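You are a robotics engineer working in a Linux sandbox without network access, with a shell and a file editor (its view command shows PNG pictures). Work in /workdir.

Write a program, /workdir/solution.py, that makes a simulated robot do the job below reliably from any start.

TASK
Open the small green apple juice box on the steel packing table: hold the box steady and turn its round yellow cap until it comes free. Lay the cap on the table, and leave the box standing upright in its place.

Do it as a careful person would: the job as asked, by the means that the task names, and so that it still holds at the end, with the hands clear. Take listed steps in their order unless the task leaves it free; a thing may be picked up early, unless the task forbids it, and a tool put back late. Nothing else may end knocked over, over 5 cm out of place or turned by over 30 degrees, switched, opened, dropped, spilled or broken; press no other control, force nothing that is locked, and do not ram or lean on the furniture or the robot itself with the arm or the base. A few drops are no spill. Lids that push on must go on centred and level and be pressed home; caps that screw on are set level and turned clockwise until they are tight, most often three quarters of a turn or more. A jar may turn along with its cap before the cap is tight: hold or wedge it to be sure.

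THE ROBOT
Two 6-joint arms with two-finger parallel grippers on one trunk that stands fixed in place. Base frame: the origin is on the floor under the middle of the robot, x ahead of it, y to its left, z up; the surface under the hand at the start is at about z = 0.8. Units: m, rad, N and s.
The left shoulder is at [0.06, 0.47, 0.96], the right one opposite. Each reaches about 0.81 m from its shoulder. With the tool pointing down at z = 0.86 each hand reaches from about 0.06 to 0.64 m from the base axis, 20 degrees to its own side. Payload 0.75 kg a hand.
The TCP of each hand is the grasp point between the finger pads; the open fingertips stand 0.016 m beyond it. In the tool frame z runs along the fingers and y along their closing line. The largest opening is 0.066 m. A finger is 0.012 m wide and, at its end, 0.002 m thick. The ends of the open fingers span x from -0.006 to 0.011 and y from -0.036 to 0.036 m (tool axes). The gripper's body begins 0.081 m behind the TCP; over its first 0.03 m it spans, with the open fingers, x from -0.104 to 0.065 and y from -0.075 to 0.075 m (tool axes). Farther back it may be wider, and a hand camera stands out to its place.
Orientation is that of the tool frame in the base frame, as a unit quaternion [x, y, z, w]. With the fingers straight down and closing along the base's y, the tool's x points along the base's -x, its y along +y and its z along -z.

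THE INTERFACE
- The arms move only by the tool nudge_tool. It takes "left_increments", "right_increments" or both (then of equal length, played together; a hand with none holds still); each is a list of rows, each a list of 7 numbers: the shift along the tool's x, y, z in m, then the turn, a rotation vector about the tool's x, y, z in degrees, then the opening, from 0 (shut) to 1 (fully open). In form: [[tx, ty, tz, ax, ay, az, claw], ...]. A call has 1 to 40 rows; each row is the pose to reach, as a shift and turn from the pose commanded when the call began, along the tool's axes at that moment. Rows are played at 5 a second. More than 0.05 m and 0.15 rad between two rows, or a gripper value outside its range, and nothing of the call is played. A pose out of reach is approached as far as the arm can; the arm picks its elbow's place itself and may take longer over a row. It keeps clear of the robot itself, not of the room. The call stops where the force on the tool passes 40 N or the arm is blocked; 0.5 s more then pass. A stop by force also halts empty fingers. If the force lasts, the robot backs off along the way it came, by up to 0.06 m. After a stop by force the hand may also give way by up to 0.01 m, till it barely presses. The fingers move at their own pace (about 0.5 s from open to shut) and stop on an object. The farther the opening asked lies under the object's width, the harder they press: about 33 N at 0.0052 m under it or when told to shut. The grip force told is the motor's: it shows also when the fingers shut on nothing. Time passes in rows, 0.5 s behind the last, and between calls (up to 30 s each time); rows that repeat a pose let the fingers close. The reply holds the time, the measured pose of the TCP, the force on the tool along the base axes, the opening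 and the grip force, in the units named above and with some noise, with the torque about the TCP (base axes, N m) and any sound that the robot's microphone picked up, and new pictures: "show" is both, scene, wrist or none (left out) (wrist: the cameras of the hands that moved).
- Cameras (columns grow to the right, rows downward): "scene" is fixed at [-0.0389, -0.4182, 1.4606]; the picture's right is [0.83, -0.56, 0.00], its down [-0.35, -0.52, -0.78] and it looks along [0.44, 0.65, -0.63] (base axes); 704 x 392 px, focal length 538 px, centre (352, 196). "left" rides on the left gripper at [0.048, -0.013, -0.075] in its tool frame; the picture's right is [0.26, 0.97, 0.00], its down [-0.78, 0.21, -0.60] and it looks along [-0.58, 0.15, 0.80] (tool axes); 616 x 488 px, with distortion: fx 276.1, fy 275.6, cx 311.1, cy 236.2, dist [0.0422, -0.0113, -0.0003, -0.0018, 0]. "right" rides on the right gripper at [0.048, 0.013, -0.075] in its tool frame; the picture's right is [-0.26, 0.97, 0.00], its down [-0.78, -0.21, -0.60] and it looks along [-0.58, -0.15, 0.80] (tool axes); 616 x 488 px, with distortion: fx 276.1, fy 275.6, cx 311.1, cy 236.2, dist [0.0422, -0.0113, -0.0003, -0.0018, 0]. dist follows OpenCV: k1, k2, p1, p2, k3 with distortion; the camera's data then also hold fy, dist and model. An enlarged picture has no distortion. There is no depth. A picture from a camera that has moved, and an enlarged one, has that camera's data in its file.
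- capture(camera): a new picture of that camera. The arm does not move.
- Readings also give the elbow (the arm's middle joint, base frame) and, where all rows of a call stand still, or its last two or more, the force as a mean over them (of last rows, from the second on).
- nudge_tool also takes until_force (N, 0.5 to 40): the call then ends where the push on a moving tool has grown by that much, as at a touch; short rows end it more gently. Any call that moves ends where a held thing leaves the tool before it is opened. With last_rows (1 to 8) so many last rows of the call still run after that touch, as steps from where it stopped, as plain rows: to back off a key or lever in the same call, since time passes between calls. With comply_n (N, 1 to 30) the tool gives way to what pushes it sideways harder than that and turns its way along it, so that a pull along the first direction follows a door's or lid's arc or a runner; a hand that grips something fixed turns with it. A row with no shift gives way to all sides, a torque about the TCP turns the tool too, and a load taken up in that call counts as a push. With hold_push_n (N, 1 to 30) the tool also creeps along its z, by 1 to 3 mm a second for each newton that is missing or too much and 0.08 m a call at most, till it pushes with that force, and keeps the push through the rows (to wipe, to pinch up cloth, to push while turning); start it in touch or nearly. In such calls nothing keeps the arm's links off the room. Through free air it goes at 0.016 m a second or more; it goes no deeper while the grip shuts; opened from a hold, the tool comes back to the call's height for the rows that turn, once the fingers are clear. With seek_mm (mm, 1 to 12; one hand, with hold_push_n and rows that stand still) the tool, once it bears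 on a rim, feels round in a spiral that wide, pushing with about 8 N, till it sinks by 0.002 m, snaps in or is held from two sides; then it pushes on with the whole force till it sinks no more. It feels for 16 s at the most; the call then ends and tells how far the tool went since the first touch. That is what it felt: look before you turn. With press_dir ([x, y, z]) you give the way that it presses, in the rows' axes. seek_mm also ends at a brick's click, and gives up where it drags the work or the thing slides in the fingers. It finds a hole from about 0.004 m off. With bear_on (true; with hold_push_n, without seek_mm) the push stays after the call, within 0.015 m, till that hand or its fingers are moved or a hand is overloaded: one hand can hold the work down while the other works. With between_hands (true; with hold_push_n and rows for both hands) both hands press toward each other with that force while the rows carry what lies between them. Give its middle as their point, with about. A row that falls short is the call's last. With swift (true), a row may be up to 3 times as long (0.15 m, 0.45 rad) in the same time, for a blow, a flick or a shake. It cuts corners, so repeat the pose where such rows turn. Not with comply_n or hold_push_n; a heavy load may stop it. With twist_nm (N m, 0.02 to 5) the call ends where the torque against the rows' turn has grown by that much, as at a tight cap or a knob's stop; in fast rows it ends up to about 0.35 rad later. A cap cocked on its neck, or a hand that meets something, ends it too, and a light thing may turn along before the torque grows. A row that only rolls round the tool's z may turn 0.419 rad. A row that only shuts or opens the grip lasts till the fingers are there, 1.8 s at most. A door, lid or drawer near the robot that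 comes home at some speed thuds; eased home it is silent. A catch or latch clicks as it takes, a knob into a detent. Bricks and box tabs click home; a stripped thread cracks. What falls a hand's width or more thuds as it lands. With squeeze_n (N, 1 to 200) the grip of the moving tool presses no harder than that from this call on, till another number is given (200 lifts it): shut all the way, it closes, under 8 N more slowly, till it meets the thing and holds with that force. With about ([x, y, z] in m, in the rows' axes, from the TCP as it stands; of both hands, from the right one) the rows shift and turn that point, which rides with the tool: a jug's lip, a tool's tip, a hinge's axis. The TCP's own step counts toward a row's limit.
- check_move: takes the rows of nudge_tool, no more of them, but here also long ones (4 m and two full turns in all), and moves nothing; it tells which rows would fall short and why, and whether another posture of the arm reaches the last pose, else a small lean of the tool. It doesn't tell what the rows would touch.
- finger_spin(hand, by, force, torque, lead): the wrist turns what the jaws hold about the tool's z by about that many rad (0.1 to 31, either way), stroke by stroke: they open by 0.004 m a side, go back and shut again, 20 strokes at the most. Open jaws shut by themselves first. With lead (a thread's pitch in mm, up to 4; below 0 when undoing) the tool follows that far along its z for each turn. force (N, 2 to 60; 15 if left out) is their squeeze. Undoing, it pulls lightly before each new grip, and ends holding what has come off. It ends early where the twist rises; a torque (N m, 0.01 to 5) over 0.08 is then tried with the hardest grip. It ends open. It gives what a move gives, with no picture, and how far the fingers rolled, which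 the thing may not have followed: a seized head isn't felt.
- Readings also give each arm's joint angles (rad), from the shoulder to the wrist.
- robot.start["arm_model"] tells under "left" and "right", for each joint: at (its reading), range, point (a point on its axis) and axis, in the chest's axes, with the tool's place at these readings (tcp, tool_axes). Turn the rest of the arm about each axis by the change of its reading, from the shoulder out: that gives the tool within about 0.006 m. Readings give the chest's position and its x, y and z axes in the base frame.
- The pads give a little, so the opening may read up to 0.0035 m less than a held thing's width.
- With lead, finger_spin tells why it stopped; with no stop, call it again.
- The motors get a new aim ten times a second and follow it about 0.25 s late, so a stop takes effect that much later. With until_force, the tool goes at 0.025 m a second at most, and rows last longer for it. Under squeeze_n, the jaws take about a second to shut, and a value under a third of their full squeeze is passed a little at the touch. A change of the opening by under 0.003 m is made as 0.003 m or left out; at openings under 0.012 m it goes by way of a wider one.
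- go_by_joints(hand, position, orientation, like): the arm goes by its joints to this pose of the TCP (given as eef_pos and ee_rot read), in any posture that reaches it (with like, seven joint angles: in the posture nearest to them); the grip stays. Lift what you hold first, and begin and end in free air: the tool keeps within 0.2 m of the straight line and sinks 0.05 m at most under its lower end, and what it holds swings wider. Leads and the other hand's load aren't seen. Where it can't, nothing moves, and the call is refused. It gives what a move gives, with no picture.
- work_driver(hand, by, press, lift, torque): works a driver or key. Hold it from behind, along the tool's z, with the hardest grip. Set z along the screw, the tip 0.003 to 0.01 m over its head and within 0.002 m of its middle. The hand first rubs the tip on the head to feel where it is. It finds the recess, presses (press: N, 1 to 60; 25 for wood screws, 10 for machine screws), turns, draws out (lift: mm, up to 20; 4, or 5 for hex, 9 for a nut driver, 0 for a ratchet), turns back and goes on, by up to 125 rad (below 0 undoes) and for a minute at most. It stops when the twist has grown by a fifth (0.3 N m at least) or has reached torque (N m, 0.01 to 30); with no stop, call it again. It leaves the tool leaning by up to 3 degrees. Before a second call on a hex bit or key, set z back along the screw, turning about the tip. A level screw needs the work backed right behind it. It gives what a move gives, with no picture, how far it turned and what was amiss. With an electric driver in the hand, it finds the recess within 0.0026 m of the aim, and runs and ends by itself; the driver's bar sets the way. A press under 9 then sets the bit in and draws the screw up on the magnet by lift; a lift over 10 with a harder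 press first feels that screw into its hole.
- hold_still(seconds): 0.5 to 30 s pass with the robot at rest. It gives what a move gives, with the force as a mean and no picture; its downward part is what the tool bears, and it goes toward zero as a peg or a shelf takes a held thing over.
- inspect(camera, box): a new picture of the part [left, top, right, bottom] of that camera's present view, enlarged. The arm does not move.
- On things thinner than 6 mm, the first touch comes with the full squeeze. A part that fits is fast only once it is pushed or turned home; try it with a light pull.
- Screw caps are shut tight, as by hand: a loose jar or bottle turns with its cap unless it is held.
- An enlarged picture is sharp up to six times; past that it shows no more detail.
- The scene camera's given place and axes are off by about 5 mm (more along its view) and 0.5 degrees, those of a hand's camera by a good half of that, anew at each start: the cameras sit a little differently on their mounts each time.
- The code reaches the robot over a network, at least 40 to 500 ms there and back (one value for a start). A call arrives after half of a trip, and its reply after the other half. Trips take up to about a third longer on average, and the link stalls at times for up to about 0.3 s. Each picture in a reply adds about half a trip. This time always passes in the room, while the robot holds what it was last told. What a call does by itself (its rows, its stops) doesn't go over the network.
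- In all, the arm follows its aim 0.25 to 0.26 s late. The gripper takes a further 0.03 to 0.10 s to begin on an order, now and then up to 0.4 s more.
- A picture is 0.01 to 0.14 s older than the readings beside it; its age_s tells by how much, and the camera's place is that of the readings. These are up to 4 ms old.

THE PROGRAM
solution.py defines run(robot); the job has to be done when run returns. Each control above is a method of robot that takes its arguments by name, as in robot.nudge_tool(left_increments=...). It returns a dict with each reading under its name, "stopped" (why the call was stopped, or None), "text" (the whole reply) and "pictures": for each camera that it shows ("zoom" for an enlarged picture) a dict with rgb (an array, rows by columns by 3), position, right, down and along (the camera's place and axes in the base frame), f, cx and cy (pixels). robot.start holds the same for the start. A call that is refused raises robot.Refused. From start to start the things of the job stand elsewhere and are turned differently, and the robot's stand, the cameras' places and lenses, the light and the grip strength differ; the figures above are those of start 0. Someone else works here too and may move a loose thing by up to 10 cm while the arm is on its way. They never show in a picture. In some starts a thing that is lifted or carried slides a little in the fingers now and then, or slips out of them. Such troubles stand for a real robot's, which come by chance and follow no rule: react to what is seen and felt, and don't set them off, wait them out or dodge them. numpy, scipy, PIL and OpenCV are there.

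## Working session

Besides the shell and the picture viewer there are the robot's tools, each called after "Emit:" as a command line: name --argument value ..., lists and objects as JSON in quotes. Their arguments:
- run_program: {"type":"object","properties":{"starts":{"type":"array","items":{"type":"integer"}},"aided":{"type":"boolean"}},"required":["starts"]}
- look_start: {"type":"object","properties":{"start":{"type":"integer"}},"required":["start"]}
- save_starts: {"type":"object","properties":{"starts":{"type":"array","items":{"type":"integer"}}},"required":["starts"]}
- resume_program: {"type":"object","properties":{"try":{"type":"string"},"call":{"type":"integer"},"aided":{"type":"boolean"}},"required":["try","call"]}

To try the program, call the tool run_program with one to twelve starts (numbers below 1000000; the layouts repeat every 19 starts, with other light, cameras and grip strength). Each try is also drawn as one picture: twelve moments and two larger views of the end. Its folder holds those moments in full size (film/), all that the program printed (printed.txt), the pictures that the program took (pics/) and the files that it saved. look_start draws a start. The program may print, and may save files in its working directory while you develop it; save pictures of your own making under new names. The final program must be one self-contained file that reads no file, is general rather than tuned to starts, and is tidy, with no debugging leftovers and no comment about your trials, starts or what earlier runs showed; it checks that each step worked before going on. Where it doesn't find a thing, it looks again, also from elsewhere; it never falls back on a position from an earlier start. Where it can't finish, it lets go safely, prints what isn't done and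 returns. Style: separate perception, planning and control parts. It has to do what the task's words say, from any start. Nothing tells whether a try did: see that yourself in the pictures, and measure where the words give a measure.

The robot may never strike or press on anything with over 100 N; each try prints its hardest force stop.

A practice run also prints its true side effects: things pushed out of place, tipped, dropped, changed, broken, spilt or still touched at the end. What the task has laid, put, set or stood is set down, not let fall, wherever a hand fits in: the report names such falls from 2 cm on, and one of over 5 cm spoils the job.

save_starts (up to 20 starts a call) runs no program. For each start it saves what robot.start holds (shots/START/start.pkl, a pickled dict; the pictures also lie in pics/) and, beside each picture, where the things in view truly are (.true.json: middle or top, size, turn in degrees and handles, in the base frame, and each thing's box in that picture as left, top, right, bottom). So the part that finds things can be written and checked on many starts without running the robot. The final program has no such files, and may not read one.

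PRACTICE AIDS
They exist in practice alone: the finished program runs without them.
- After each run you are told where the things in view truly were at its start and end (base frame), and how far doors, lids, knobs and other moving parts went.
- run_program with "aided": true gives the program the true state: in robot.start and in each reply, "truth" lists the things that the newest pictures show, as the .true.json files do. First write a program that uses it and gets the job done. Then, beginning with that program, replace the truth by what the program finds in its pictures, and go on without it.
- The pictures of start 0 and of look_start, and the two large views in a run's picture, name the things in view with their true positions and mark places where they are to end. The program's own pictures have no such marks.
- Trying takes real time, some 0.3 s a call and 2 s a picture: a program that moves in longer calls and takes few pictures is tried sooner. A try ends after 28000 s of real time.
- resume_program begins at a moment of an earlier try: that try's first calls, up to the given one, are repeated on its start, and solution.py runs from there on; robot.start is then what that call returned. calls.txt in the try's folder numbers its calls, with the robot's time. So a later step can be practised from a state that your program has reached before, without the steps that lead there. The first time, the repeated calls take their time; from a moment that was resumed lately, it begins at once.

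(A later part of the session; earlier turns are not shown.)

View /tmp/crops.png

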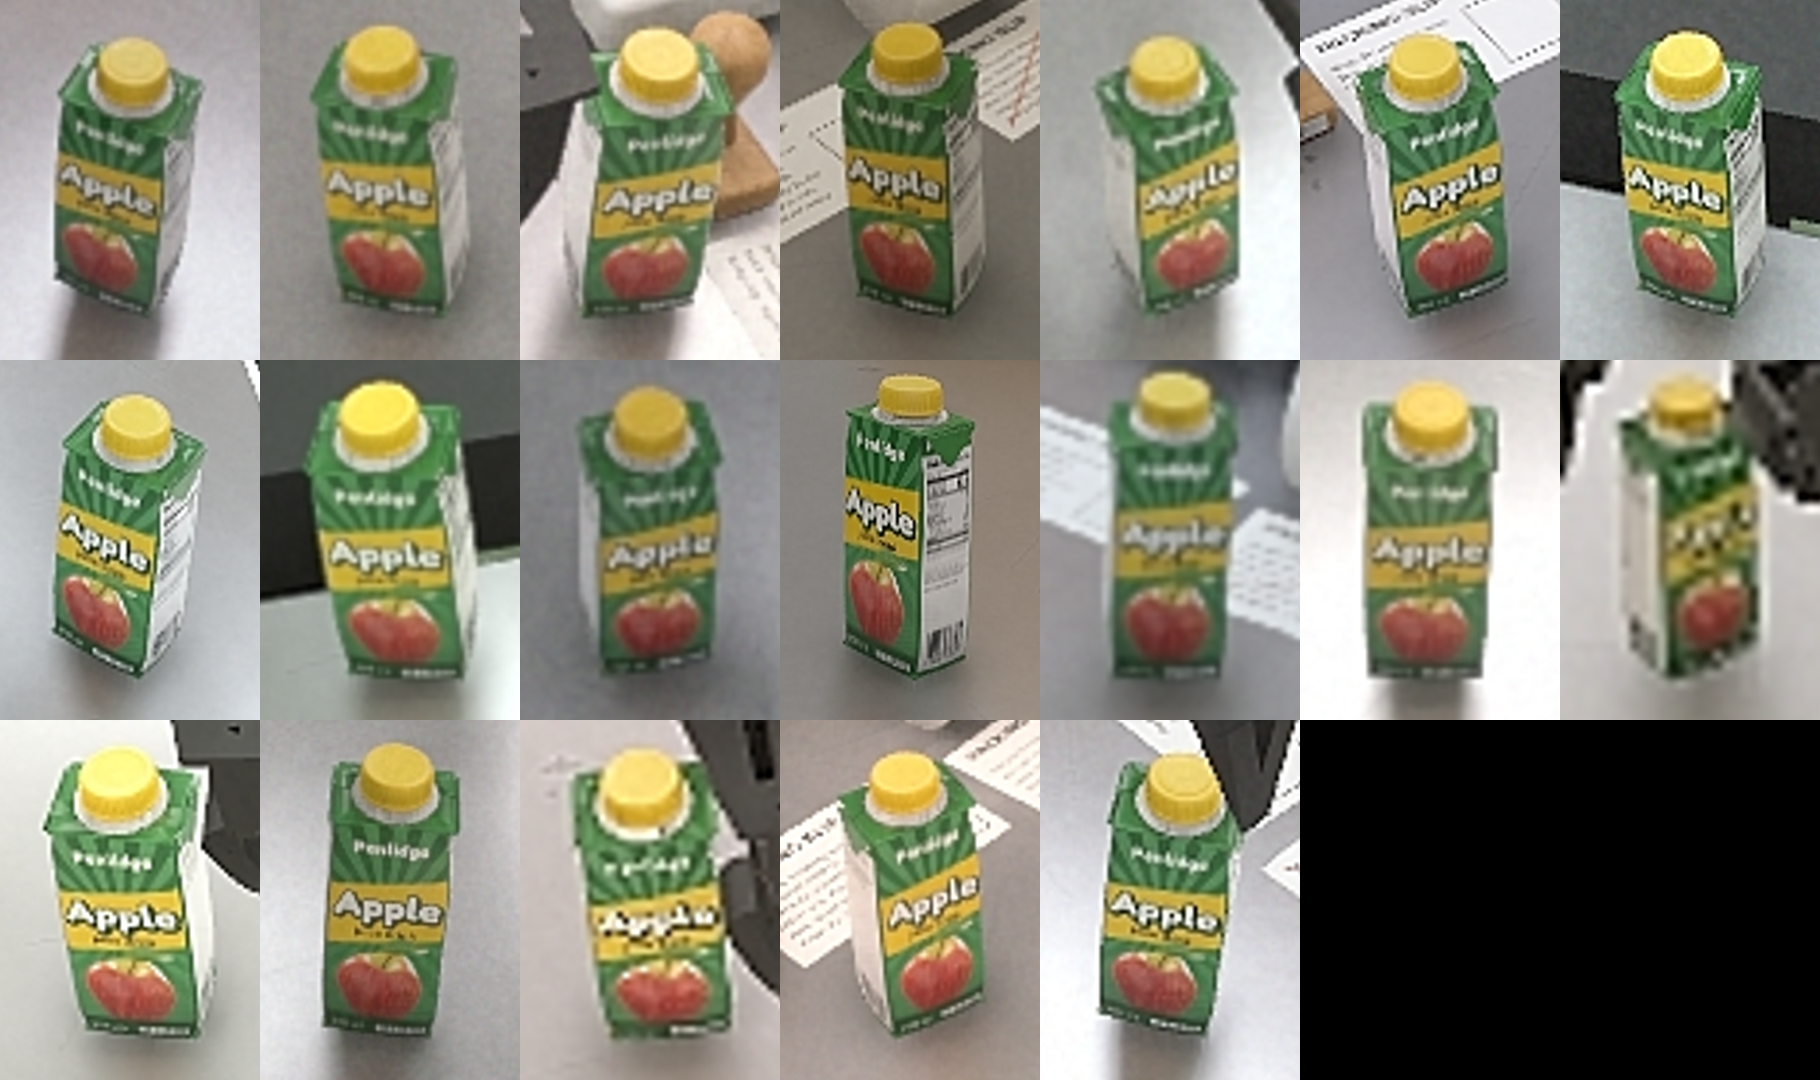

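View /tmp/m_right0.png

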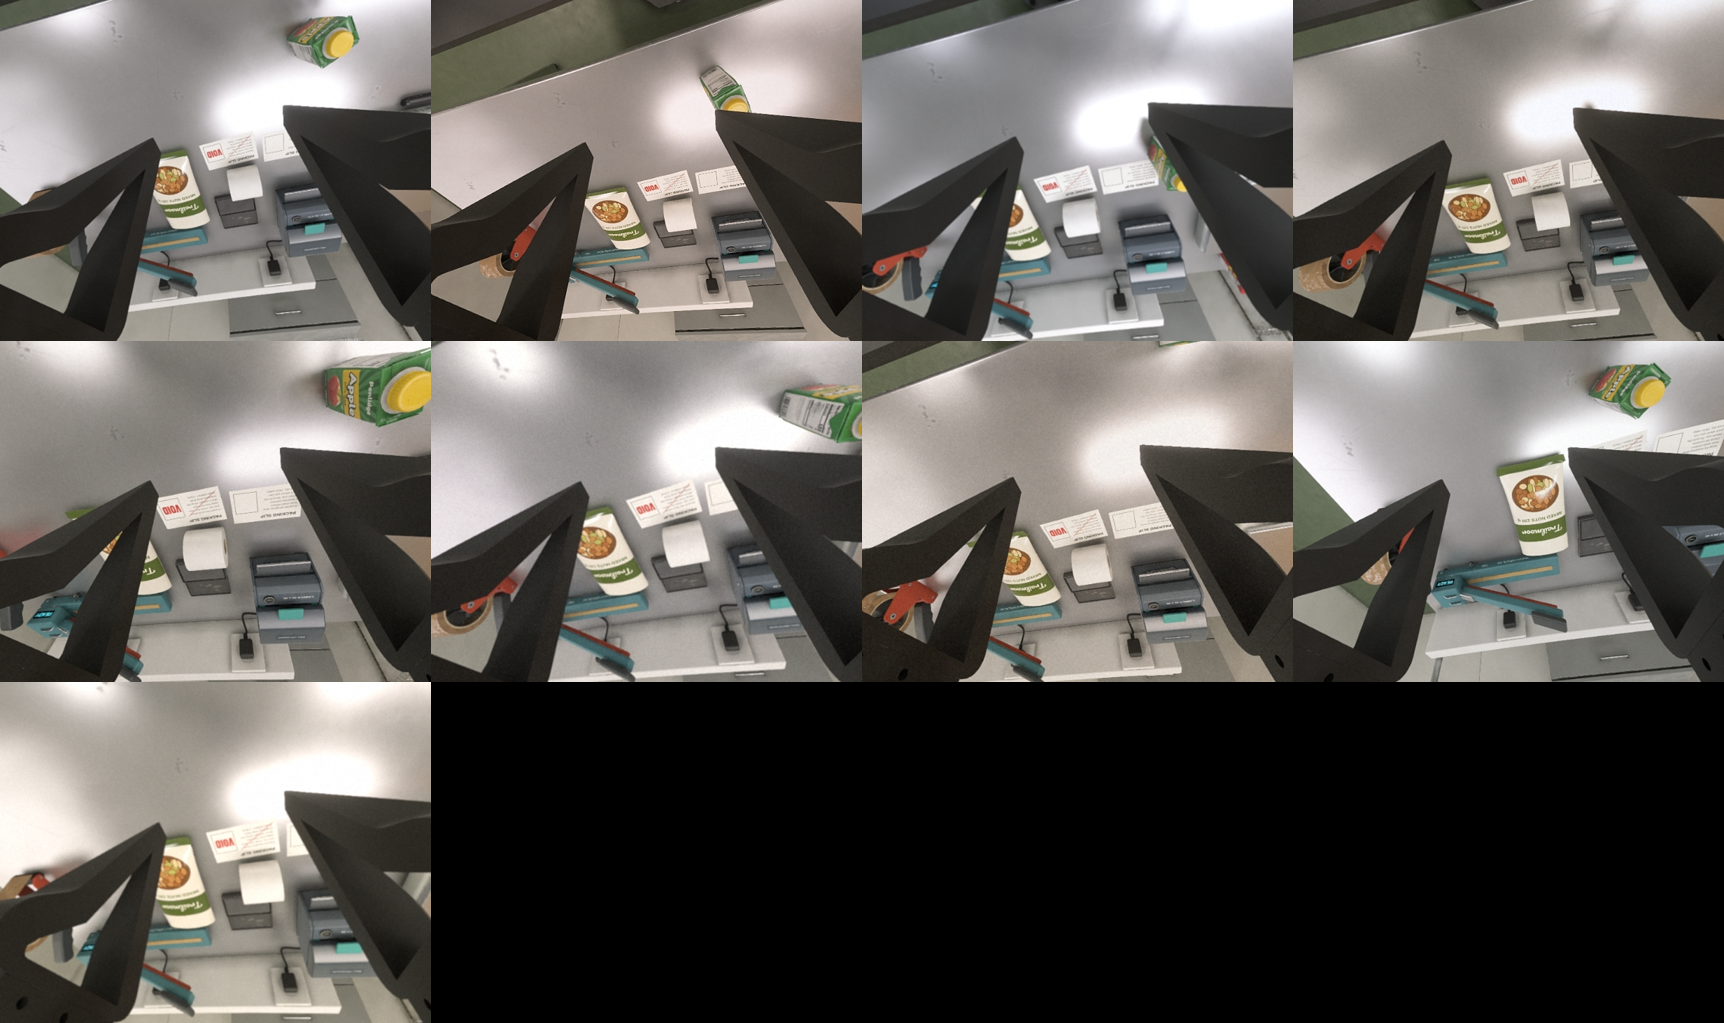

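```bash
mkdir -p /workdir/dev && cd /workdir && cat > dev/probe_lib.py <<'EOF'
import numpy as np, cv2, pickle, time
from scipy.spatial.transform import Rotation as Rot
np.set_printoptions(precision=4, suppress=True)
LOG=[]
def frame(h,t):
    h,t=np.radians([h,t])
    z=np.array([np.cos(h)*np.cos(t),np.sin(h)*np.cos(t),-np.sin(t)])
    x=np.array([-np.cos(h)*np.sin(t),-np.sin(h)*np.sin(t),-np.cos(t)])
    return np.column_stack([x,np.cross(z,x),z])
class Rig:
    def __init__(s,robot):
        s.r=robot; s.last=robot.start; s.claw={'left':1.0,'right':1.0}; s.n=0
    def note(s,tag,rep,show=False):
        if 'left_eef_pos' in rep: s.last=rep
        LOG.append((tag,rep))
        if show: print('---',tag,'\n',rep['text'])
        return rep
    def pose(s,h):
        return np.array(s.last[h+'_eef_pos']),Rot.from_quat(s.last[h+'_ee_rot']).as_matrix()
    def rows(s,h,p,R,step=0.02,ang=0.12,claw=None,hold=0):
        p0,R0=s.pose(h)
        d=R0.T@(np.array(p)-p0); w=Rot.from_matrix(R0.T@R).as_rotvec()
        n=int(max(1,np.ceil(np.linalg.norm(d)/step),np.ceil(np.linalg.norm(w)/ang)))
        if claw is not None: s.claw[h]=claw
        rows=[[*map(float,d*k/n),*map(float,np.degrees(w)*k/n),s.claw[h]] for k in range(1,n+1)]
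        return rows+[rows[-1]]*hold
    def move(s,h,p,R,tag='move',step=0.02,claw=None,hold=0,verbose=False,**kw):
        rep=s.r.nudge_tool(**{h+'_increments':s.rows(h,p,R,step=step,claw=claw,hold=hold)},**kw)
        s.note(tag,rep,verbose); s.err(h,p,R,tag); return rep
    def err(s,h,p,R,tag):
        p1,R1=s.pose(h)
        print(tag,h,'t',s.last['time'],'err mm',(p1-p)*1000,'deg',np.degrees(Rot.from_matrix(R1@R.T).as_rotvec()),'F',s.last[h+'_wrist_force'],'w',s.last[h+'_gripper_width'],'stop',s.last['stopped'],'q',s.last[h+'_joint angles'])
    def go(s,h,p,R,tag='go',verbose=False,**kw):
        rep=s.r.go_by_joints(hand=h,position=list(map(float,p)),orientation=list(map(float,Rot.from_matrix(R).as_quat())),**kw)
        s.note(tag,rep,verbose); s.err(h,p,R,tag); return rep
    def cap(s,c,tag='cap',verbose=False):
        return s.note(tag,s.r.capture(camera=c),verbose)
    def zoom_at(s,c,pic,P,half,tag='zoom',verbose=False):
        d=np.array(P)-pic['position']; z=d@pic['along']
        u=pic['cx']+pic['f']*(d@pic['right'])/z; v=pic['cy']+pic['f']*(d@pic['down'])/z; r=pic['f']*half/z
        H,W=pic['rgb'].shape[:2]
        return s.note(tag,s.r.inspect(camera=c,box=[int(max(0,u-r)),int(max(0,v-r)),int(min(W,u+r)),int(min(H,v+r))]),verbose)
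def truth(rep,name):
    t=rep['truth']
    if isinstance(t,dict): t=t.get('things',t)
    for x in t:
        if x['name']==name: return x
def dump():
    pickle.dump(LOG,open('log.pkl','wb'))
EOF
cat > dev/p1.py <<'EOF'
def run(robot):
    try: main(robot)
    finally: dump()
def main(robot):
    g=Rig(robot); st=robot.start; g.note('start',st)
    print(st['truth'])
    b=truth(st,'juice box'); c=np.array(b['centre']); yaw=b['yaw']
    sc=st['pictures']['scene']
    rep=g.zoom_at('scene',sc,c,0.075,verbose=True); print(rep.keys(), {k:(v if k!='rgb' else v.shape) for k,v in rep['pictures']['zoom'].items()})
    top=np.array([c[0],c[1],0.921])
    Rh=frame(yaw,20); P=np.array([c[0],c[1],0.855])
    g.go('left',P-0.10*Rh[:,2]+[0,0,0.03],Rh,verbose=True)
    g.move('left',P-0.09*Rh[:,2],Rh)
    g.move('left',P-0.09*Rh[:,2],Rh)
    rep=g.cap('left',verbose=True); print(rep.keys())
    g.move('left',P-0.05*Rh[:,2],Rh,show='both')
    Rc=frame(50,90)
    g.move('right',top+[0,0,0.10],Rc,show='wrist')
    g.move('right',top+[0,0,0.05],Rc,show='both')
    rep=g.move('right',top+[0,0,0.05],Rc,show='wrist')
    g.zoom_at('right',rep['pictures']['right'],top,0.04)
    g.move('left',P,Rh,show='both',until_force=10,verbose=True)
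    for dz in (0.03,0.0):
        for hh in (50,0,-30,90,140,180):
            rep=robot.check_move(right_increments=g.rows('right',top+[0,0,dz],frame(hh,90)))
            print(dz,hh,rep['text'])
    g.zoom_at('scene',sc,top,0.12)
EOF
cat dev/probe_lib.py dev/p1.py > solution.py
```

```text
(no output)
```

Emit:
run_program --starts '[0]' --aided true

```text
start 0: the program ran to its end; ended at 15 s after 24 calls; force stops 0; side effects: none; picture: runs/002_start0/film.png
truly, at the start (base frame, m): juice box middle [0.319, -0.011, 0.859], turned -63.0 degrees; lid middle [0.319, -0.011, 0.916], turned -63.0 degrees; void slip middle [0.51, -0.17, 0.8], its own corners [[0.468, -0.11, 0.8], [0.477, -0.235, 0.8], [0.552, -0.23, 0.8], [0.543, -0.105, 0.8]], 100% lying open; tare key middle [0.517, 0.17, 0.841], slid to -0.0 (shut 0.0, open 0.002); rubber stamp middle [0.51, 0.07, 0.839], turned -90.0 degrees; marker pen middle [0.472, 0.25, 0.809], turned -90.0 degrees; label roll middle [0.58, -0.15, 0.838], turned -90.0 degrees; packing slip middle [0.52, -0.03, 0.8], turned -90.0 degrees; print key middle [0.677, -0.045, 0.89], slid to -0.0 (shut 0.0, open 0.002); nut bag middle [0.6, -0.33, 0.815]
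truly, at the end (base frame, m): juice box middle [0.319, -0.011, 0.859], turned -63.0 degrees; lid middle [0.319, -0.011, 0.916], turned -63.0 degrees; packing slip middle [0.52, -0.03, 0.8], turned -90.0 degrees; rubber stamp middle [0.51, 0.07, 0.839], turned -90.0 degrees; void slip middle [0.51, -0.17, 0.8], its own corners [[0.468, -0.11, 0.8], [0.477, -0.235, 0.8], [0.552, -0.23, 0.8], [0.543, -0.105, 0.8]], 100% lying open; tare key middle [0.517, 0.17, 0.841], slid to -0.0 (shut 0.0, open 0.002); label roll middle [0.58, -0.15, 0.838], turned -90.0 degrees; marker pen middle [0.472, 0.25, 0.809], turned -90.0 degrees; print key middle [0.677, -0.045, 0.89], slid to -0.0 (shut 0.0, open 0.002); label printer middle [0.727, -0.01, 0.844], turned -90.0 degrees; parcel scale middle [0.638, 0.25, 0.826], turned -90.0 degrees; ink pad middle [0.715, -0.185, 0.808], turned -90.0 degrees; nut bag middle [0.6, -0.33, 0.815]; label roll middle [0.762, -0.01, 0.847], turned -90.0 degrees; printer lid middle [0.763, -0.01, 0.903], turned to -0.0 degrees (shut 0.0, open 100.0)
truly, parts that move: tare key slides from 0 (shut) to 2 (open) mm: -0 at the start, -0 to -0 on the way, -0 at the end; print key slides from 0 (shut) to 2 (open) mm: -0 at the start, -0 to -0 on the way, -0 at the end; printer lid turns from 0 (shut) to 100 (open) degrees: -0 at the start, -0 to -0 on the way, -0 at the end
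2 ] deg [0.6197 0.5281 0.2014] F [2.8, -2.2, 7.6] w 0.066 stop None q [1.052, 0.175, 0.0, 2.426, -0.066, -0.667, 0.038]
move left t 4.6 err mm [-2.705   3.8455 -2.6818] deg [ 0.4755  0.2749 -0.2636] F [-3.0, 8.4, 7.8] w 0.066 stop None q [1.054, 0.312, 0.0, 2.412, -0.066, -0.796, 0.028]
move left t 5.4 err mm [-0.105  -1.1545  0.6182] deg [-0.2498 -0.1722 -0.0767] F [-5.4, 9.6, 4.7] w 0.066 stop None q [1.056, 0.316, 0.0, 2.396, -0.061, -0.798, 0.026]
--- cap 
 taken
dict_keys(['stopped', 'text', 'taken', 'truth', 'pictures'])
move left t 6.4 err mm [0.4306 1.8364 0.999 ] deg [-0.1698 -0.2213 -0.0207] F [-4.1, 10.3, 5.7] w 0.066 stop None q [1.056, 0.422, 0.0, 2.262, -0.058, -0.77, 0.024]
move right t 8.8 err mm [ 1.  -1.1  1.5] deg [ 0.0484 -0.1038 -0.7138] F [-15.1, -27.3, -12.4] w 0.066 stop None q [1.056, 0.672, 0.0, 0.682, -0.002, 1.787, 0.194]
move right t 10.1 err mm [  0.7   1.6 -10. ] deg [-1.0661  0.388   0.3107] F [12.1, 22.3, 5.6] w 0.066 stop None q [1.058, 0.668, 0.0, 0.894, -0.002, 1.6, 0.18]
move right t 10.9 err mm [-0.1  0.6 -7.2] deg [-0.81    0.381   0.3107] F [15.0, 27.3, 4.9] w 0.066 stop None q [1.059, 0.658, 0.0, 0.902, -0.002, 1.597, 0.18]
--- move 
 time: 13.8
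left_eef_pos: [0.3185, -0.0098, 0.8531]
left_ee_rot: [0.425, 0.701, -0.298, 0.488]
left_wrist_force: [-5.0, 13.5, 4.0]
left_moment: [-0.84, -0.34, -0.13]
left_gripper_width: 0.066
left_grip_force: 0.1
left_joint angles: [1.066, 0.559, 0.0, 2.066, -0.038, -0.7, 0.023]
left_elbow: [0.1612, 0.287, 1.183]
right_eef_pos: [0.3197, -0.0118, 0.9644]
right_ee_rot: [-0.424, 0.906, -0.005, -0.006]
right_wrist_force: [14.4, 21.8, 3.7]
right_moment: [-0.03, 0.09, 0.04]
right_gripper_width: 0.0658
right_grip_force: 0.1
right_joint angles: [1.056, 0.653, 0.0, 0.911, 0.0, 1.592, 0.178]
right_elbow: [0.173, -0.27, 1.1621]
left joints allow a turn about the tool's z of: [1.92, -2.967]
chest position: [-0.0001, -0.0001, 0.96]
chest axes: [[1.0, 0.0, 0.0], [0.0, 1.0, 0.0], [0.0, 0.0, 1.0]]
move left t 13.8 err mm [-0.5  1.2 -1.9] deg [0.1067 0.2481 0.4249] F [-5.0, 13.5, 4.0] w 0.066 stop None q [1.066, 0.559, 0.0, 2.066, -0.038, -0.7, 0.023]
0.03 50 every row is in reach
0.03 0 every row is in reach
0.03 -30 every row is in reach
0.03 90 every row is in reach
0.03 140 every row is in reach
0.03 180 every row is in reach
0.0 50 every row is in reach
0.0 0 every row is in reach
0.0 -30 every row is in reach
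0.0 90 every row is in reach
0.0 140 every row is in reach
0.0 180 every row is in reach
```

```bash
cd /workdir/runs/002_start0; ls . pics film; head -c 5000 printed.txt | cut -c1-700; cat calls.txt | cut -c1-200
```

```text
.:
calls.txt
film
film.png
log.pkl
pics
printed.txt
solution.py

film:
00_0s.png
01_0s.png
02_5s.png
03_5s.png
04_6s.png
05_6s.png
06_10s.png
07_10s.png
08_14s.png
09_14s.png
10_15s.png
11_15s.png

pics:
000_left.json
000_left.png
000_right.json
000_right.png
000_scene.json
000_scene.png
001_zoom.json
001_zoom.png
006_left.json
006_left.png
007_left.json
007_left.png
007_scene.json
007_scene.png
008_right.json
008_right.png
009_right.json
009_right.png
009_scene.json
009_scene.png
010_right.json
010_right.png
011_zoom.json
011_zoom.png
012_left.json
012_left.png
012_scene.json
012_scene.png
025_zoom.json
025_zoom.png
[{'name': 'juice box', 'centre': [0.319, -0.011, 0.859], 'size': [0.048, 0.038, 0.118], 'yaw': -63.0, 'tilt': 0, 'foot_top_z': [0.8, 0.918]}, {'name': 'lid', 'centre': [0.319, -0.011, 0.916], 'size': [0.027, 0.027, 0.011], 'yaw': -63.0, 'tilt': 0, 'foot_top_z': [0.91, 0.921]}, {'name': 'void slip', 'centre': [0.51, -0.17, 0.8], 'corners': [[0.552, -0.23, 0.8], [0.543, -0.105, 0.8], [0.468, -0.11, 0.8], [0.477, -0.235, 0.8]], 'top_z': 0.801, 'own_corners': [[0.468, -0.11, 0.8], [0.477, -0.235, 0.8], [0.552, -0.23, 0.8], [0.543, -0.105, 0.8]], 'lies_open': 1.0}, {'name': 'tare key', 'centre': [0.517, 0.17, 0.841], 'handles': [[0.517, 0.17, 0.843]], 'moves': 'slides', 'axis': [0.0, 0.0, -1.0], 
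--- zoom 
 3.88 times; it has an f, cx and cy of its own
dict_keys(['stopped', 'text', '3.88 times; it has an f, cx and cy of its own', 'truth', 'pictures']) {'position': array([-0.0389, -0.4182,  1.4606]), 'right': array([ 0.8279, -0.5608,  0.    ]), 'down': array([-0.3517, -0.5191, -0.779 ]), 'along': array([ 0.4369,  0.645 , -0.627 ]), 'f': 2090.0, 'cx': 175.4, 'cy': -147.5, 'age_s': 0.056, 'rgb': (392, 704, 3)}
--- go 
 time: 3.6
left_eef_pos: [0.2767, 0.0734, 0.9168]
left_ee_rot: [0.428, 0.703, -0.297, 0.484]
left_wrist_force: [2.8, -2.2, 7.6]
left_moment: [0.41, 0.17, -0.07]
left_gripper_width: 0.066
left_grip_force: 0.0
left_joint angles: [1.052, 0.175, 0.0, 2.426, -0.066, -0.667, 0.038]
left_elbow: [0.1148, 0.3738, 1.2449]
right_eef_pos: [0.3141, -0.1644, 1.1094]
right_ee_rot: [-0.001, 1.0, -0.004, -0.002]
right_wrist_force: [-2.1, -2.5, -2.4]
right_moment: [0.08, -0.16, -0.01]
right_gripper_width: 0.066
right_grip_force: 0.1
right_joint angles: [0.878, 0.157, 0.0, 1.204, -0.002, 1.789, 0.876]
right_elbow: [0.127, -0.3892, 1.2471]
chest position: [-0.0001, -0.0001, 0.96]
chest axes: [[1.0, 0.0, 0.0], [0.0, 1.0, 0.0], [0.0, 0.0, 1.0]]
go left t 3.6 err mm [ 0.3612  0.6728 -2.402 ] deg [0.6197 0.5281 0.2014] F [2.8, -2.2, 7.6] w 0.066 stop None q [1.052, 0.175, 0.0, 2.426, -0.066, -0.667, 0.038]
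move left t 4.6 err mm [-2.705   3.8455 -2.6818] deg [ 0.4755  0.2749 -0.2636] F [-3.0, 8.4, 7.8] w 0.066 stop None q [1.054, 0.312, 0.0, 2.412, -0.066, -0.796, 0.028]
move left t 5.4 err mm [-0.105  -1.1545  0.6182] deg [-0.2498 -0.1722 -0.0767] F [-5.4, 9.6, 4.7] w 0.066 stop None q [1.056, 0.316, 0.0, 2.396, -0.061, -0.798, 0.026]
--- cap 
 taken
dict_keys(['stopped', 'text', 'taken', 'truth', 'pictures'])
move left t 6.4 err mm [0.4306 1.8364 0.999 ] deg [-0.1698 -0.2213 -0.0207] F [-4.1, 10.3, 5.7] w 0.066 stop None q [1.056, 0.422, 0.0, 2.262, -0.058, -0.77, 0.024]
move right t 8.8 err mm [ 1.  -1.1  1.5] deg [ 0.0484 -0.1038 -0.7138] F [-15.1, -27.3, -12.4] w 0.066 stop None q [1.056, 0.672, 0.0, 0.682, -0.002, 1.787, 0.194]
move right t 10.1 err mm [  0.7   1.6 -10. ] deg [-1.0661  0.388   0.3107] F [12.1, 22.3, 5.6] w 0.066 stop None q [1.058, 0.668, 0.0, 0.894, -0.002, 1.6, 0.18]
move right t 10.9 err mm [-0.1  0.6 -7.2] deg [-0.81    0.381   0.3107] F [15.0, 27.3, 4.9] w 0.066 stop None q [1.059, 0.658, 0.0, 0.902, -0.002, 1.597, 0.18]
--- move 
 time: 13.8
left_eef_pos: [0.3185, -0.0098, 0.8531]
left_ee_rot: [0.425, 0.701, -0.298, 0.488]
left_wrist_force: [-5.0, 13.5, 4.0]
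left_moment: [-0.84, -0.34, -0.13]
left_gripper_width: 0.066
left_grip_force: 0.1
left_joint angles: [1.066, 0.559, 0.0, 2.066, -0.038, -0.7, 0.023]
left_elbow: [0.1612, 0.287, 1.183]
right_eef_pos: [0.3197, -0.0118, 0.9644]
right_ee_rot: [-0.424, 0.906, -0.005, -0.006]
right_wrist_force: [14.4, 21.8, 3.7]
right_moment: [-0.03, 0.09, 0.04]
right_gripper_width: 0.0658
right_grip_force: 0.1
right_joint angles: [1.056, 0.653, 0.0, 0.911, 0.0, 1.592, 0.178]
right_elbow: [0.173, -0.27, 1.1621]
left joints allow a turn about the tool's z of: [1.92, -2.967]
chest position: [-0.0001, -0.0001, 0.96]
chest axes: [[1.0, 0.0, 0.0], [0.0, 1.0, 0.0], [0.0, 0.0, 1.0]]
move left t 13.8 err mm [-0.5  1.2 -1.9] deg [0.1067 0.2481 0.4249] F [-5.0, 13.5, 4.0] w 0.066 stop None q [1.066, 0.559, 0.0,
1 0.1 s inspect
2 3.6 s go_by_joints
3 4.6 s nudge_tool
4 5.4 s nudge_tool
5 5.4 s capture
6 6.4 s nudge_tool
7 8.8 s nudge_tool
8 10.1 s nudge_tool
9 10.9 s nudge_tool
10 11.0 s inspect
11 13.8 s nudge_tool
12 13.9 s check_move
13 14.0 s check_move
14 14.1 s check_move
15 14.1 s check_move
16 14.2 s check_move
17 14.2 s check_move
18 14.3 s check_move
19 14.3 s check_move
20 14.4 s check_move
21 14.4 s check_move
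22 14.5 s check_move
23 14.5 s check_move
24 14.6 s inspect
```

View /workdir/runs/002_start0/film.png

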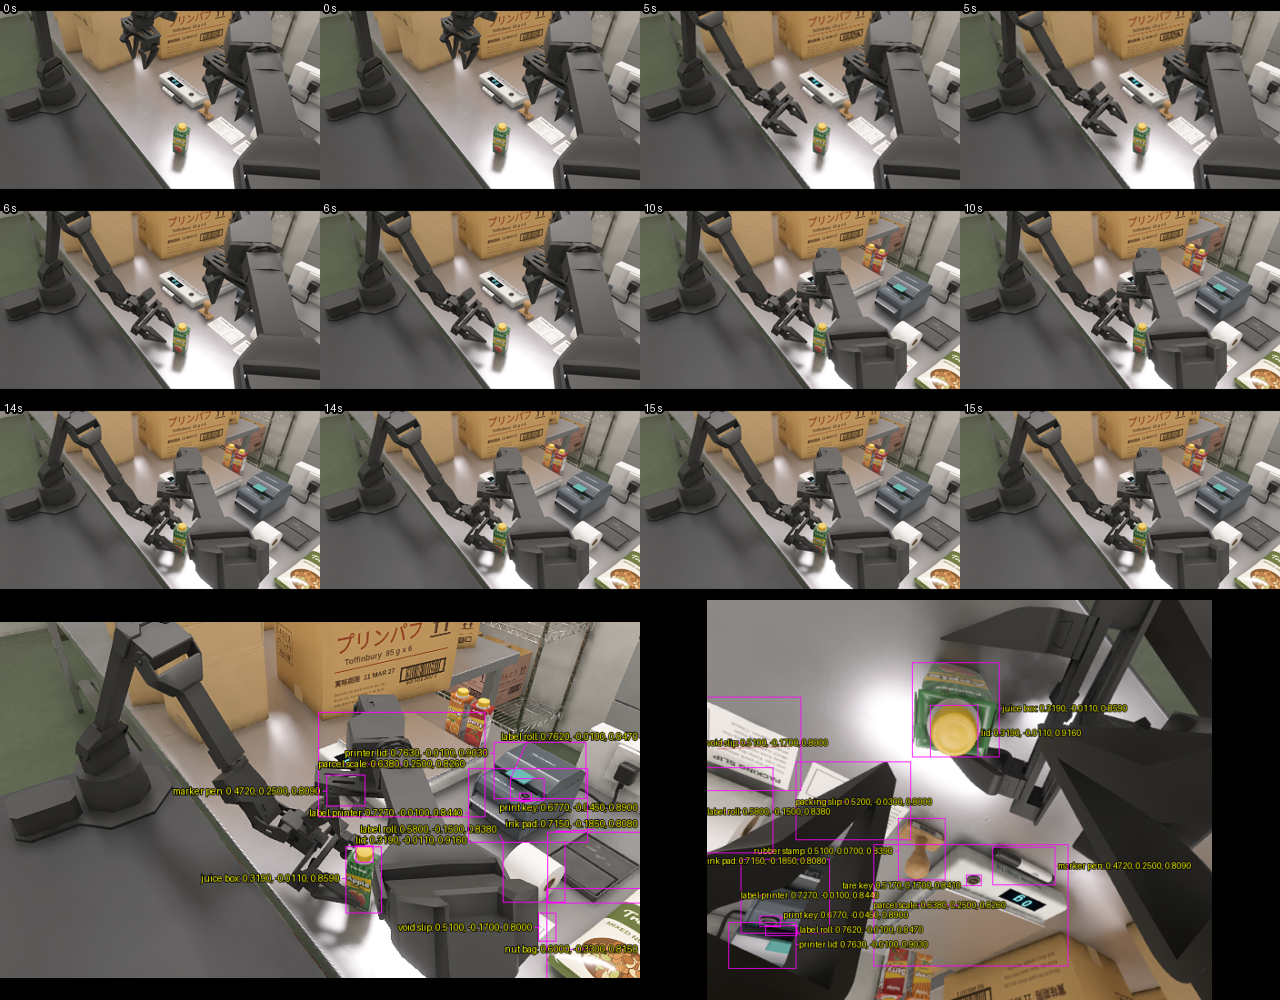

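```bash
cd /workdir && cat > dev/mont.py <<'EOF'
import sys
from PIL import Image, ImageDraw
def mont(files,out,cols=3,w=616,h=488):
    rows=(len(files)+cols-1)//cols
    m=Image.new('RGB',(cols*w,rows*h))
    for k,f in enumerate(files):
        im=Image.open(f).convert('RGB'); s=min(w/im.width,h/im.height); im=im.resize((int(im.width*s),int(im.height*s)),Image.LANCZOS)
        ImageDraw.Draw(im).text((3,3),'/'.join(f.split('/')[-3::2]),fill=(255,0,255))
        m.paste(im,((k%cols)*w,(k//cols)*h))
    m.save(out)
if __name__=='__main__':
    cols=int(sys.argv[1]); w=int(sys.argv[2]); mont(sys.argv[3:],'/tmp/m.png',cols,w,int(w*488/616))
EOF
cd runs/002_start0/pics; python3 /workdir/dev/mont.py 3 616 001_zoom.png 006_left.png 007_left.png 012_left.png 008_right.png 010_right.png 011_zoom.png 025_zoom.png 012_scene.png; cat 011_zoom.json 010_right.json
```

```text
{"position": [0.2779, -0.0382, 1.0385], "right": [-0.5805, 0.8143, -0.0074], "down": [0.658, 0.4744, 0.5847], "along": [0.4797, 0.3346, -0.8112], "f": 762.9, "cx": 313.3, "cy": 419.0, "age_s": 0.03}{"position": [0.2779, -0.0381, 1.0385], "right": [-0.5805, 0.8143, -0.0074], "down": [0.658, 0.4743, 0.5848], "along": [0.4797, 0.3347, -0.8111], "f": 276.1, "cx": 311.1, "cy": 236.2, "fy": 275.6, "dist": [0.0422, -0.0113, -0.0003, -0.0018, 0], "model": "radial", "age_s": 0.041}
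```

View /tmp/m.png

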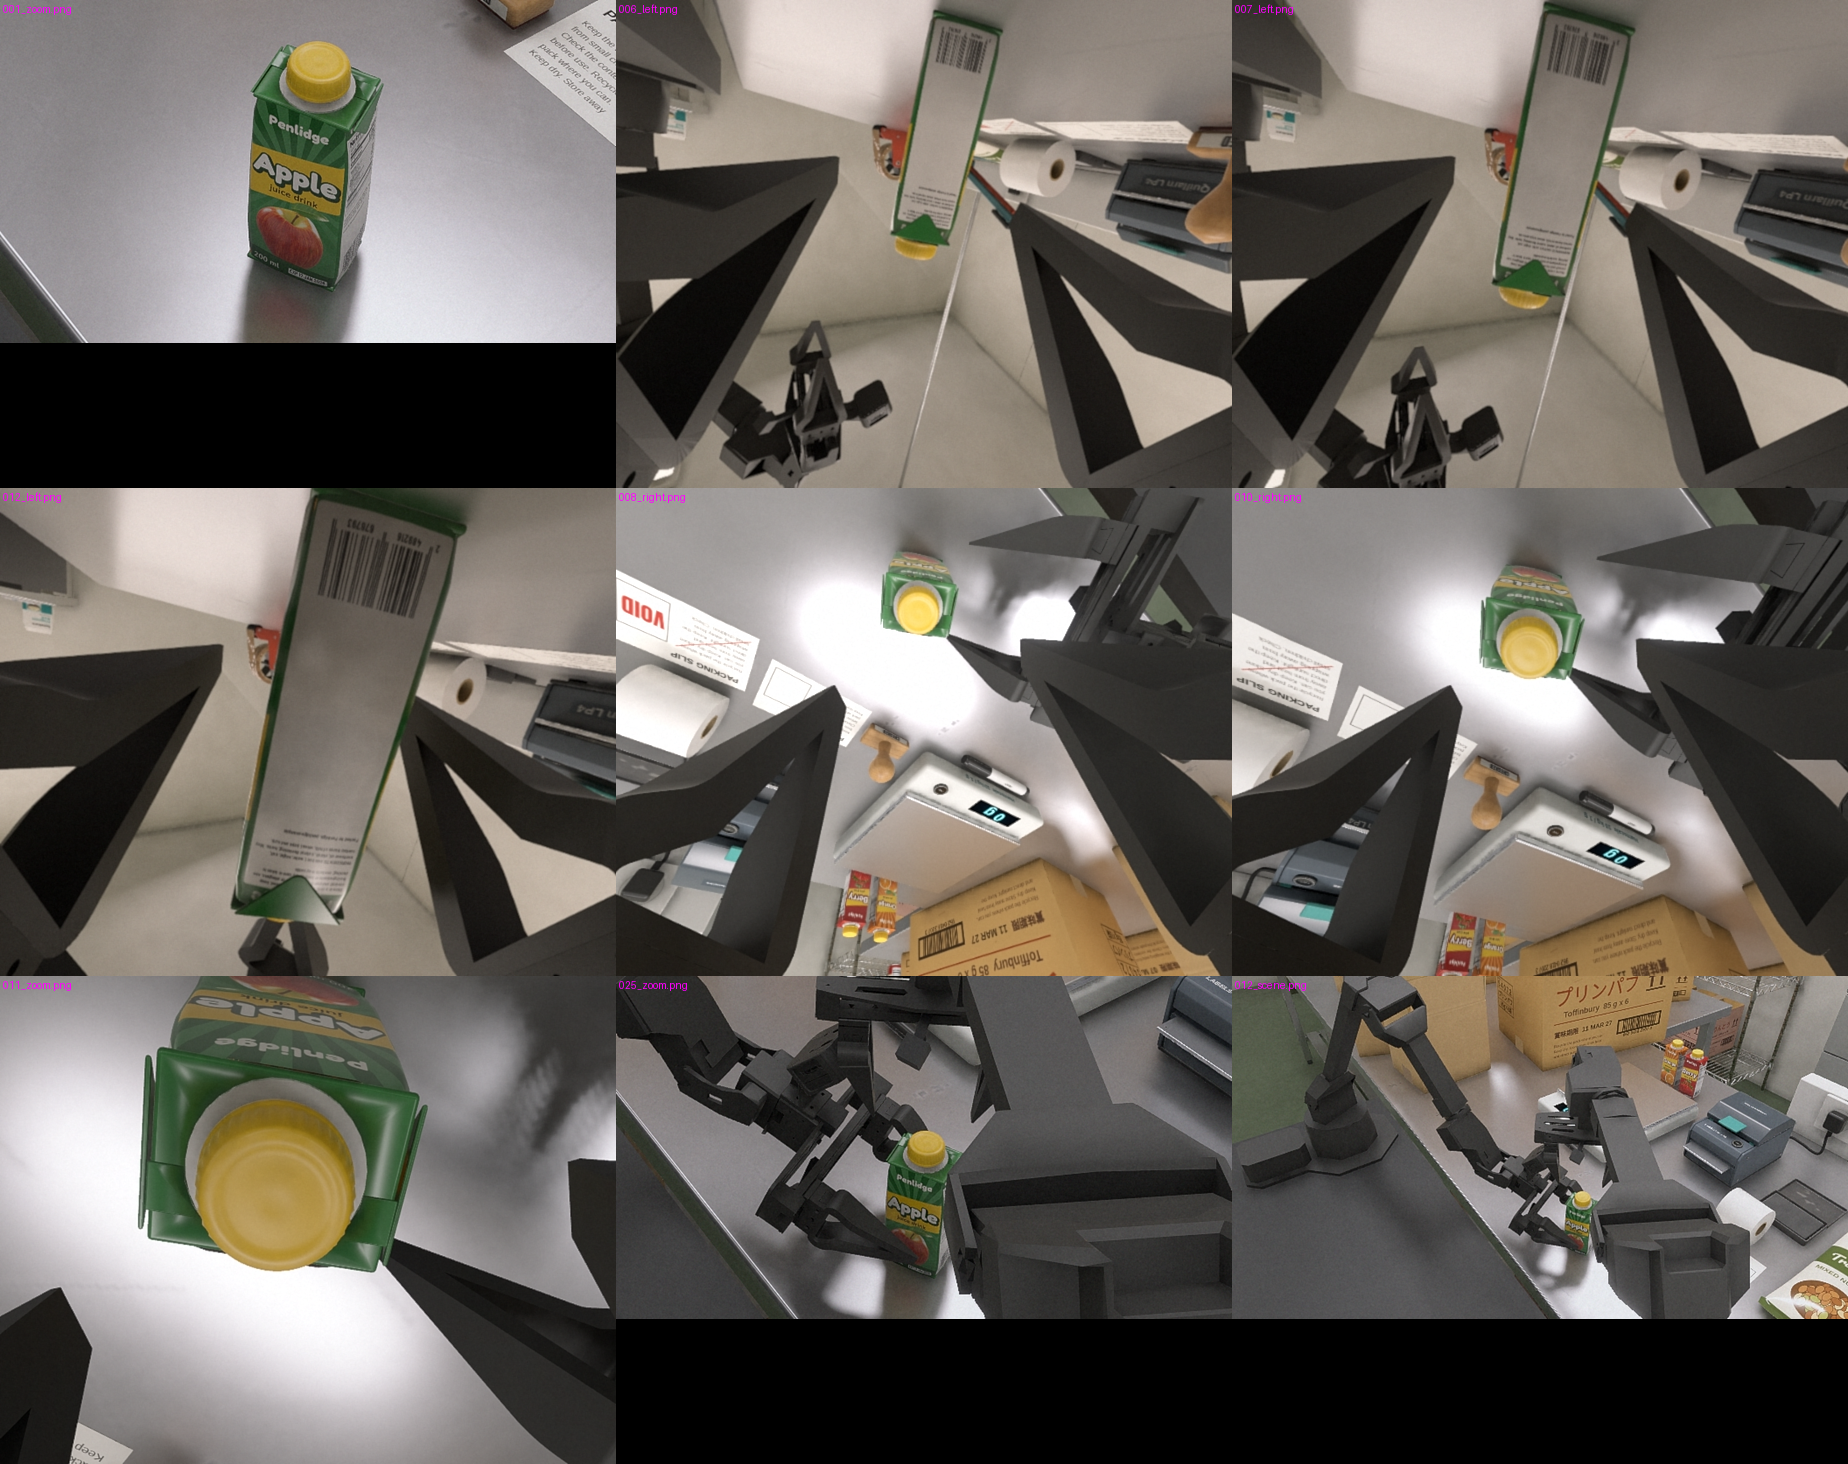

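```bash
cd /workdir && cat > dev/kin.py <<'EOF'
class Kinematics:
    def __init__(self, model, chest, axes):
        self.at = np.array(model["at"]); self.range = np.array(model["range"])
        A=np.array(axes).T
        self.points = np.array(model["point"])@A.T + chest
        self.axes = np.array(model["axis"])@A.T
        self.tcp = A@np.array(model["tcp"]) + chest
        self.tool = A@Rot.from_matrix(np.array(model["tool_axes"]).T).as_matrix()
    def forward(self, q):
        R, t = np.eye(3), np.zeros(3); pts=[]; axs=[]
        for p,a,d in zip(self.points,self.axes,np.asarray(q)-self.at):
            pts.append(R@p+t); axs.append(R@a)
            T=cv2.Rodrigues(a*d)[0]
            t=t+R@(p-T@p); R=R@T
        return R@self.tcp+t, R@self.tool, np.array(pts), np.array(axs)
    def inverse(self,p,R,seed,n=60):
        q=np.array(seed,float)
        for _ in range(n):
            p1,R1,pts,axs=self.forward(q)
            e=np.r_[p-p1,0.2*cv2.Rodrigues(R@R1.T)[0].ravel()]
            if np.linalg.norm(e)<2e-4: return q
            J=np.vstack([np.cross(axs,p1-pts).T,0.2*axs.T])
            dq=J.T@np.linalg.solve(J@J.T+1e-4*np.eye(6),e)
            q=np.clip(q+dq*min(1,0.4/np.abs(dq).max()),self.range[:,0],self.range[:,1])
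        return None
EOF
cat > dev/t_reach.py <<'EOF'
exec(open('dev/probe_lib.py').read()); exec(open('dev/kin.py').read())
import json
for i in range(19):
    s=pickle.load(open(f'shots/{i}/start.pkl','rb'))
    b=[t for t in json.load(open(f'shots/{i}/pics/000_scene.true.json'))['things'] if t['name']=='juice box'][0]
    c=np.array(b['centre']); K={h:Kinematics(s['arm_model'][h],np.array(s['chest position']),s['chest axes']) for h in('left','right')}
    print(i,c[:2],b['yaw'])
    for h,o in(('left','right'),('right','left')):
        d=c[:2]-K[o].points[1][:2]; rad=np.degrees(np.arctan2(d[1],d[0]))
        qs=[K[o].inverse(np.array([c[0],c[1],z]),frame(rad,90),K[o].at) for z in (0.927,0.98,1.02)]
        if qs[0] is None: continue
        print('   cap',o,'dist %.3f'%np.linalg.norm(d),'elbow',[None if q is None else round(q[3],2) for q in qs])
        d=c[:2]-K[h].points[1][:2]; rad=np.degrees(np.arctan2(d[1],d[0]))
        for k in range(4):
            hd=(b['yaw']+90*k+180)%360-180
            if abs(hd-rad)>75: continue
            R=frame(hd,20)
            q=K[h].inverse(np.array([c[0],c[1],0.855]),R,[K[h].at[0],0.5,0,2,0,-0.7,0])
            print('      hold',h,'head',hd,'narrow' if k%2==0 else 'WIDE','rad %.0f'%rad,None if q is None else q.round(2))
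EOF
python3 dev/t_reach.py
```

```text
0 [ 0.319 -0.011] -63.0
   cap right dist 0.527 elbow [np.float64(1.04), np.float64(0.88), np.float64(0.69)]
      hold left head -63.0 narrow rad -62 [ 1.06  0.56  0.    2.06 -0.05 -0.7   0.03]
   cap left dist 0.546 elbow [np.float64(0.88), np.float64(0.67), np.float64(0.32)]
      hold right head 27.0 WIDE rad 61 [ 1.33  0.6   0.    1.95  1.15 -0.9  -0.57]
      hold right head 117.0 narrow rad 61 [ 0.7   0.74  0.    1.65 -1.66 -1.16  0.81]
1 [ 0.339 -0.035] -162.0
   cap right dist 0.517 elbow [np.float64(1.11), np.float64(0.96), np.float64(0.8)]
      hold left head -72.0 WIDE rad -61 [ 0.98  0.62  0.    1.91 -0.45 -0.65  0.26]
   cap left dist 0.577 elbow [np.float64(0.46), None, None]
      hold right head 18.0 narrow rad 57 [ 1.31  0.61  0.    1.93  1.29 -0.96 -0.62]
      hold right head 108.0 WIDE rad 57 [ 0.65  0.68  0.    1.78 -1.54 -1.09  0.73]
2 [0.453 0.08 ] -12.0
   cap left dist 0.554 elbow [np.float64(0.8), np.float64(0.57), None]
      hold right head -12.0 narrow rad 54 None
      hold right head 78.0 WIDE rad 54 [ 0.8   0.88  0.    1.33 -1.18 -0.57  0.9 ]
3 [0.424 0.078] -153.0
   cap left dist 0.535 elbow [np.float64(0.98), np.float64(0.8), np.float64(0.58)]
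      hold right head 27.0 narrow rad 56 [ 1.17  0.87  0.    1.37  1.29 -0.68 -0.93]
      hold right head 117.0 WIDE rad 56 [ 0.7   1.21  0.    0.65 -1.85 -1.26  1.36]
4 [0.35  0.116] -170.0
   cap left dist 0.457 elbow [np.float64(1.47), np.float64(1.35), np.float64(1.24)]
      hold right head 10.0 narrow rad 64 [ 1.38  1.07  0.    0.94  1.76 -1.11 -1.24]
      hold right head 100.0 WIDE rad 64 [ 0.89  0.9   0.    1.3  -1.45 -0.79  1.02]
5 [0.398 0.092] -99.0
   cap left dist 0.507 elbow [np.float64(1.18), np.float64(1.04), np.float64(0.89)]
      hold right head -9.0 WIDE rad 59 None
      hold right head 81.0 narrow rad 59 [ 0.88  0.82  0.    1.46 -1.05 -0.58  0.77]
6 [0.24  0.132] 85.0
   cap left dist 0.383 elbow [np.float64(1.82), np.float64(1.7), np.float64(1.6)]
      hold right head 85.0 narrow rad 73 [ 1.2   0.73  0.    1.67 -0.55 -0.53  0.39]
7 [ 0.382 -0.19 ] -42.0
   cap right dist 0.427 elbow [np.float64(1.62), np.float64(1.51), np.float64(1.4)]
      hold left head -42.0 narrow rad -64 [ 1.24  1.08  0.    0.93  1.49 -0.48 -1.3 ]
      hold left head -132.0 WIDE rad -64 None
8 [0.241 0.058] 73.0
   cap right dist 0.558 elbow [np.float64(0.75), np.float64(0.48), None]
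      hold left head -107.0 narrow rad -66 [ 0.78  0.51  0.    2.17 -1.29 -1.05  0.47]
      hold left head -17.0 WIDE rad -66 [ 1.57  0.55  0.    2.07  1.49 -1.12 -0.56]
   cap left dist 0.450 elbow [np.float64(1.51), np.float64(1.39), np.float64(1.28)]
      hold right head 73.0 narrow rad 71 [ 1.22  0.58  0.    2.01 -0.08 -0.67  0.04]
9 [ 0.371 -0.053] 110.0
   cap right dist 0.520 elbow [np.float64(1.09), np.float64(0.94), np.float64(0.76)]
      hold left head -70.0 narrow rad -59 [ 0.95  0.68  0.    1.77 -0.48 -0.58  0.31]
10 [0.424 0.099] -36.0
   cap left dist 0.520 elbow [np.float64(1.09), np.float64(0.94), np.float64(0.77)]
      hold right head 54.0 WIDE rad 57 [ 1.02  0.83  0.    1.46  0.21 -0.37 -0.17]
11 [ 0.429 -0.131] -52.0
   cap right dist 0.501 elbow [np.float64(1.22), np.float64(1.08), np.float64(0.94)]
      hold left head -52.0 narrow rad -58 [ 1.06  0.91  0.    1.27  0.51 -0.3  -0.44]
12 [0.391 0.129] 70.0
   cap left dist 0.475 elbow [np.float64(1.37), np.float64(1.25), np.float64(1.13)]
      hold right head 70.0 narrow rad 61 [ 1.01  0.86  0.    1.39 -0.58 -0.37  0.47]
13 [ 0.338 -0.115] -137.0
   cap right dist 0.451 elbow [np.float64(1.51), np.float64(1.39), np.float64(1.27)]
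      hold left head -137.0 narrow rad -65 None
      hold left head -47.0 WIDE rad -65 [ 1.25  0.79  0.    1.54  0.86 -0.54 -0.62]
14 [ 0.37  -0.074] -5.0
   cap right dist 0.503 elbow [np.float64(1.21), np.float64(1.07), np.float64(0.93)]
      hold left head -5.0 narrow rad -60 [ 1.34  0.99  0.    1.11  1.73 -1.13 -1.13]
      hold left head -95.0 WIDE rad -60 [ 0.83  0.82  0.    1.48 -1.34 -0.79  0.89]
15 [ 0.445 -0.107] 45.0
   cap right dist 0.529 elbow [np.float64(1.02), np.float64(0.86), np.float64(0.66)]
      hold left head -45.0 WIDE rad -56 [ 1.05  0.89  0.    1.32  0.75 -0.37 -0.62]
16 [ 0.333 -0.132] 176.0
   cap right dist 0.435 elbow [np.float64(1.59), np.float64(1.47), np.float64(1.36)]
      hold left head -94.0 WIDE rad -66 [ 0.97  0.87  0.    1.37 -1.27 -0.66  0.93]
      hold left head -4.0 narrow rad -66 None
17 [0.432 0.06 ] -106.0
   cap left dist 0.554 elbow [np.float64(0.8), np.float64(0.56), None]
      hold right head -16.0 WIDE rad 55 None
      hold right head 74.0 narrow rad 55 [ 0.83  0.79  0.    1.53 -0.91 -0.56  0.66]
18 [ 0.39 -0.03] -54.0
   cap right dist 0.550 elbow [np.float64(0.84), np.float64(0.62), None]
      hold left head -54.0 narrow rad -57 [ 1.01  0.65  0.    1.84  0.11 -0.57 -0.07]
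```

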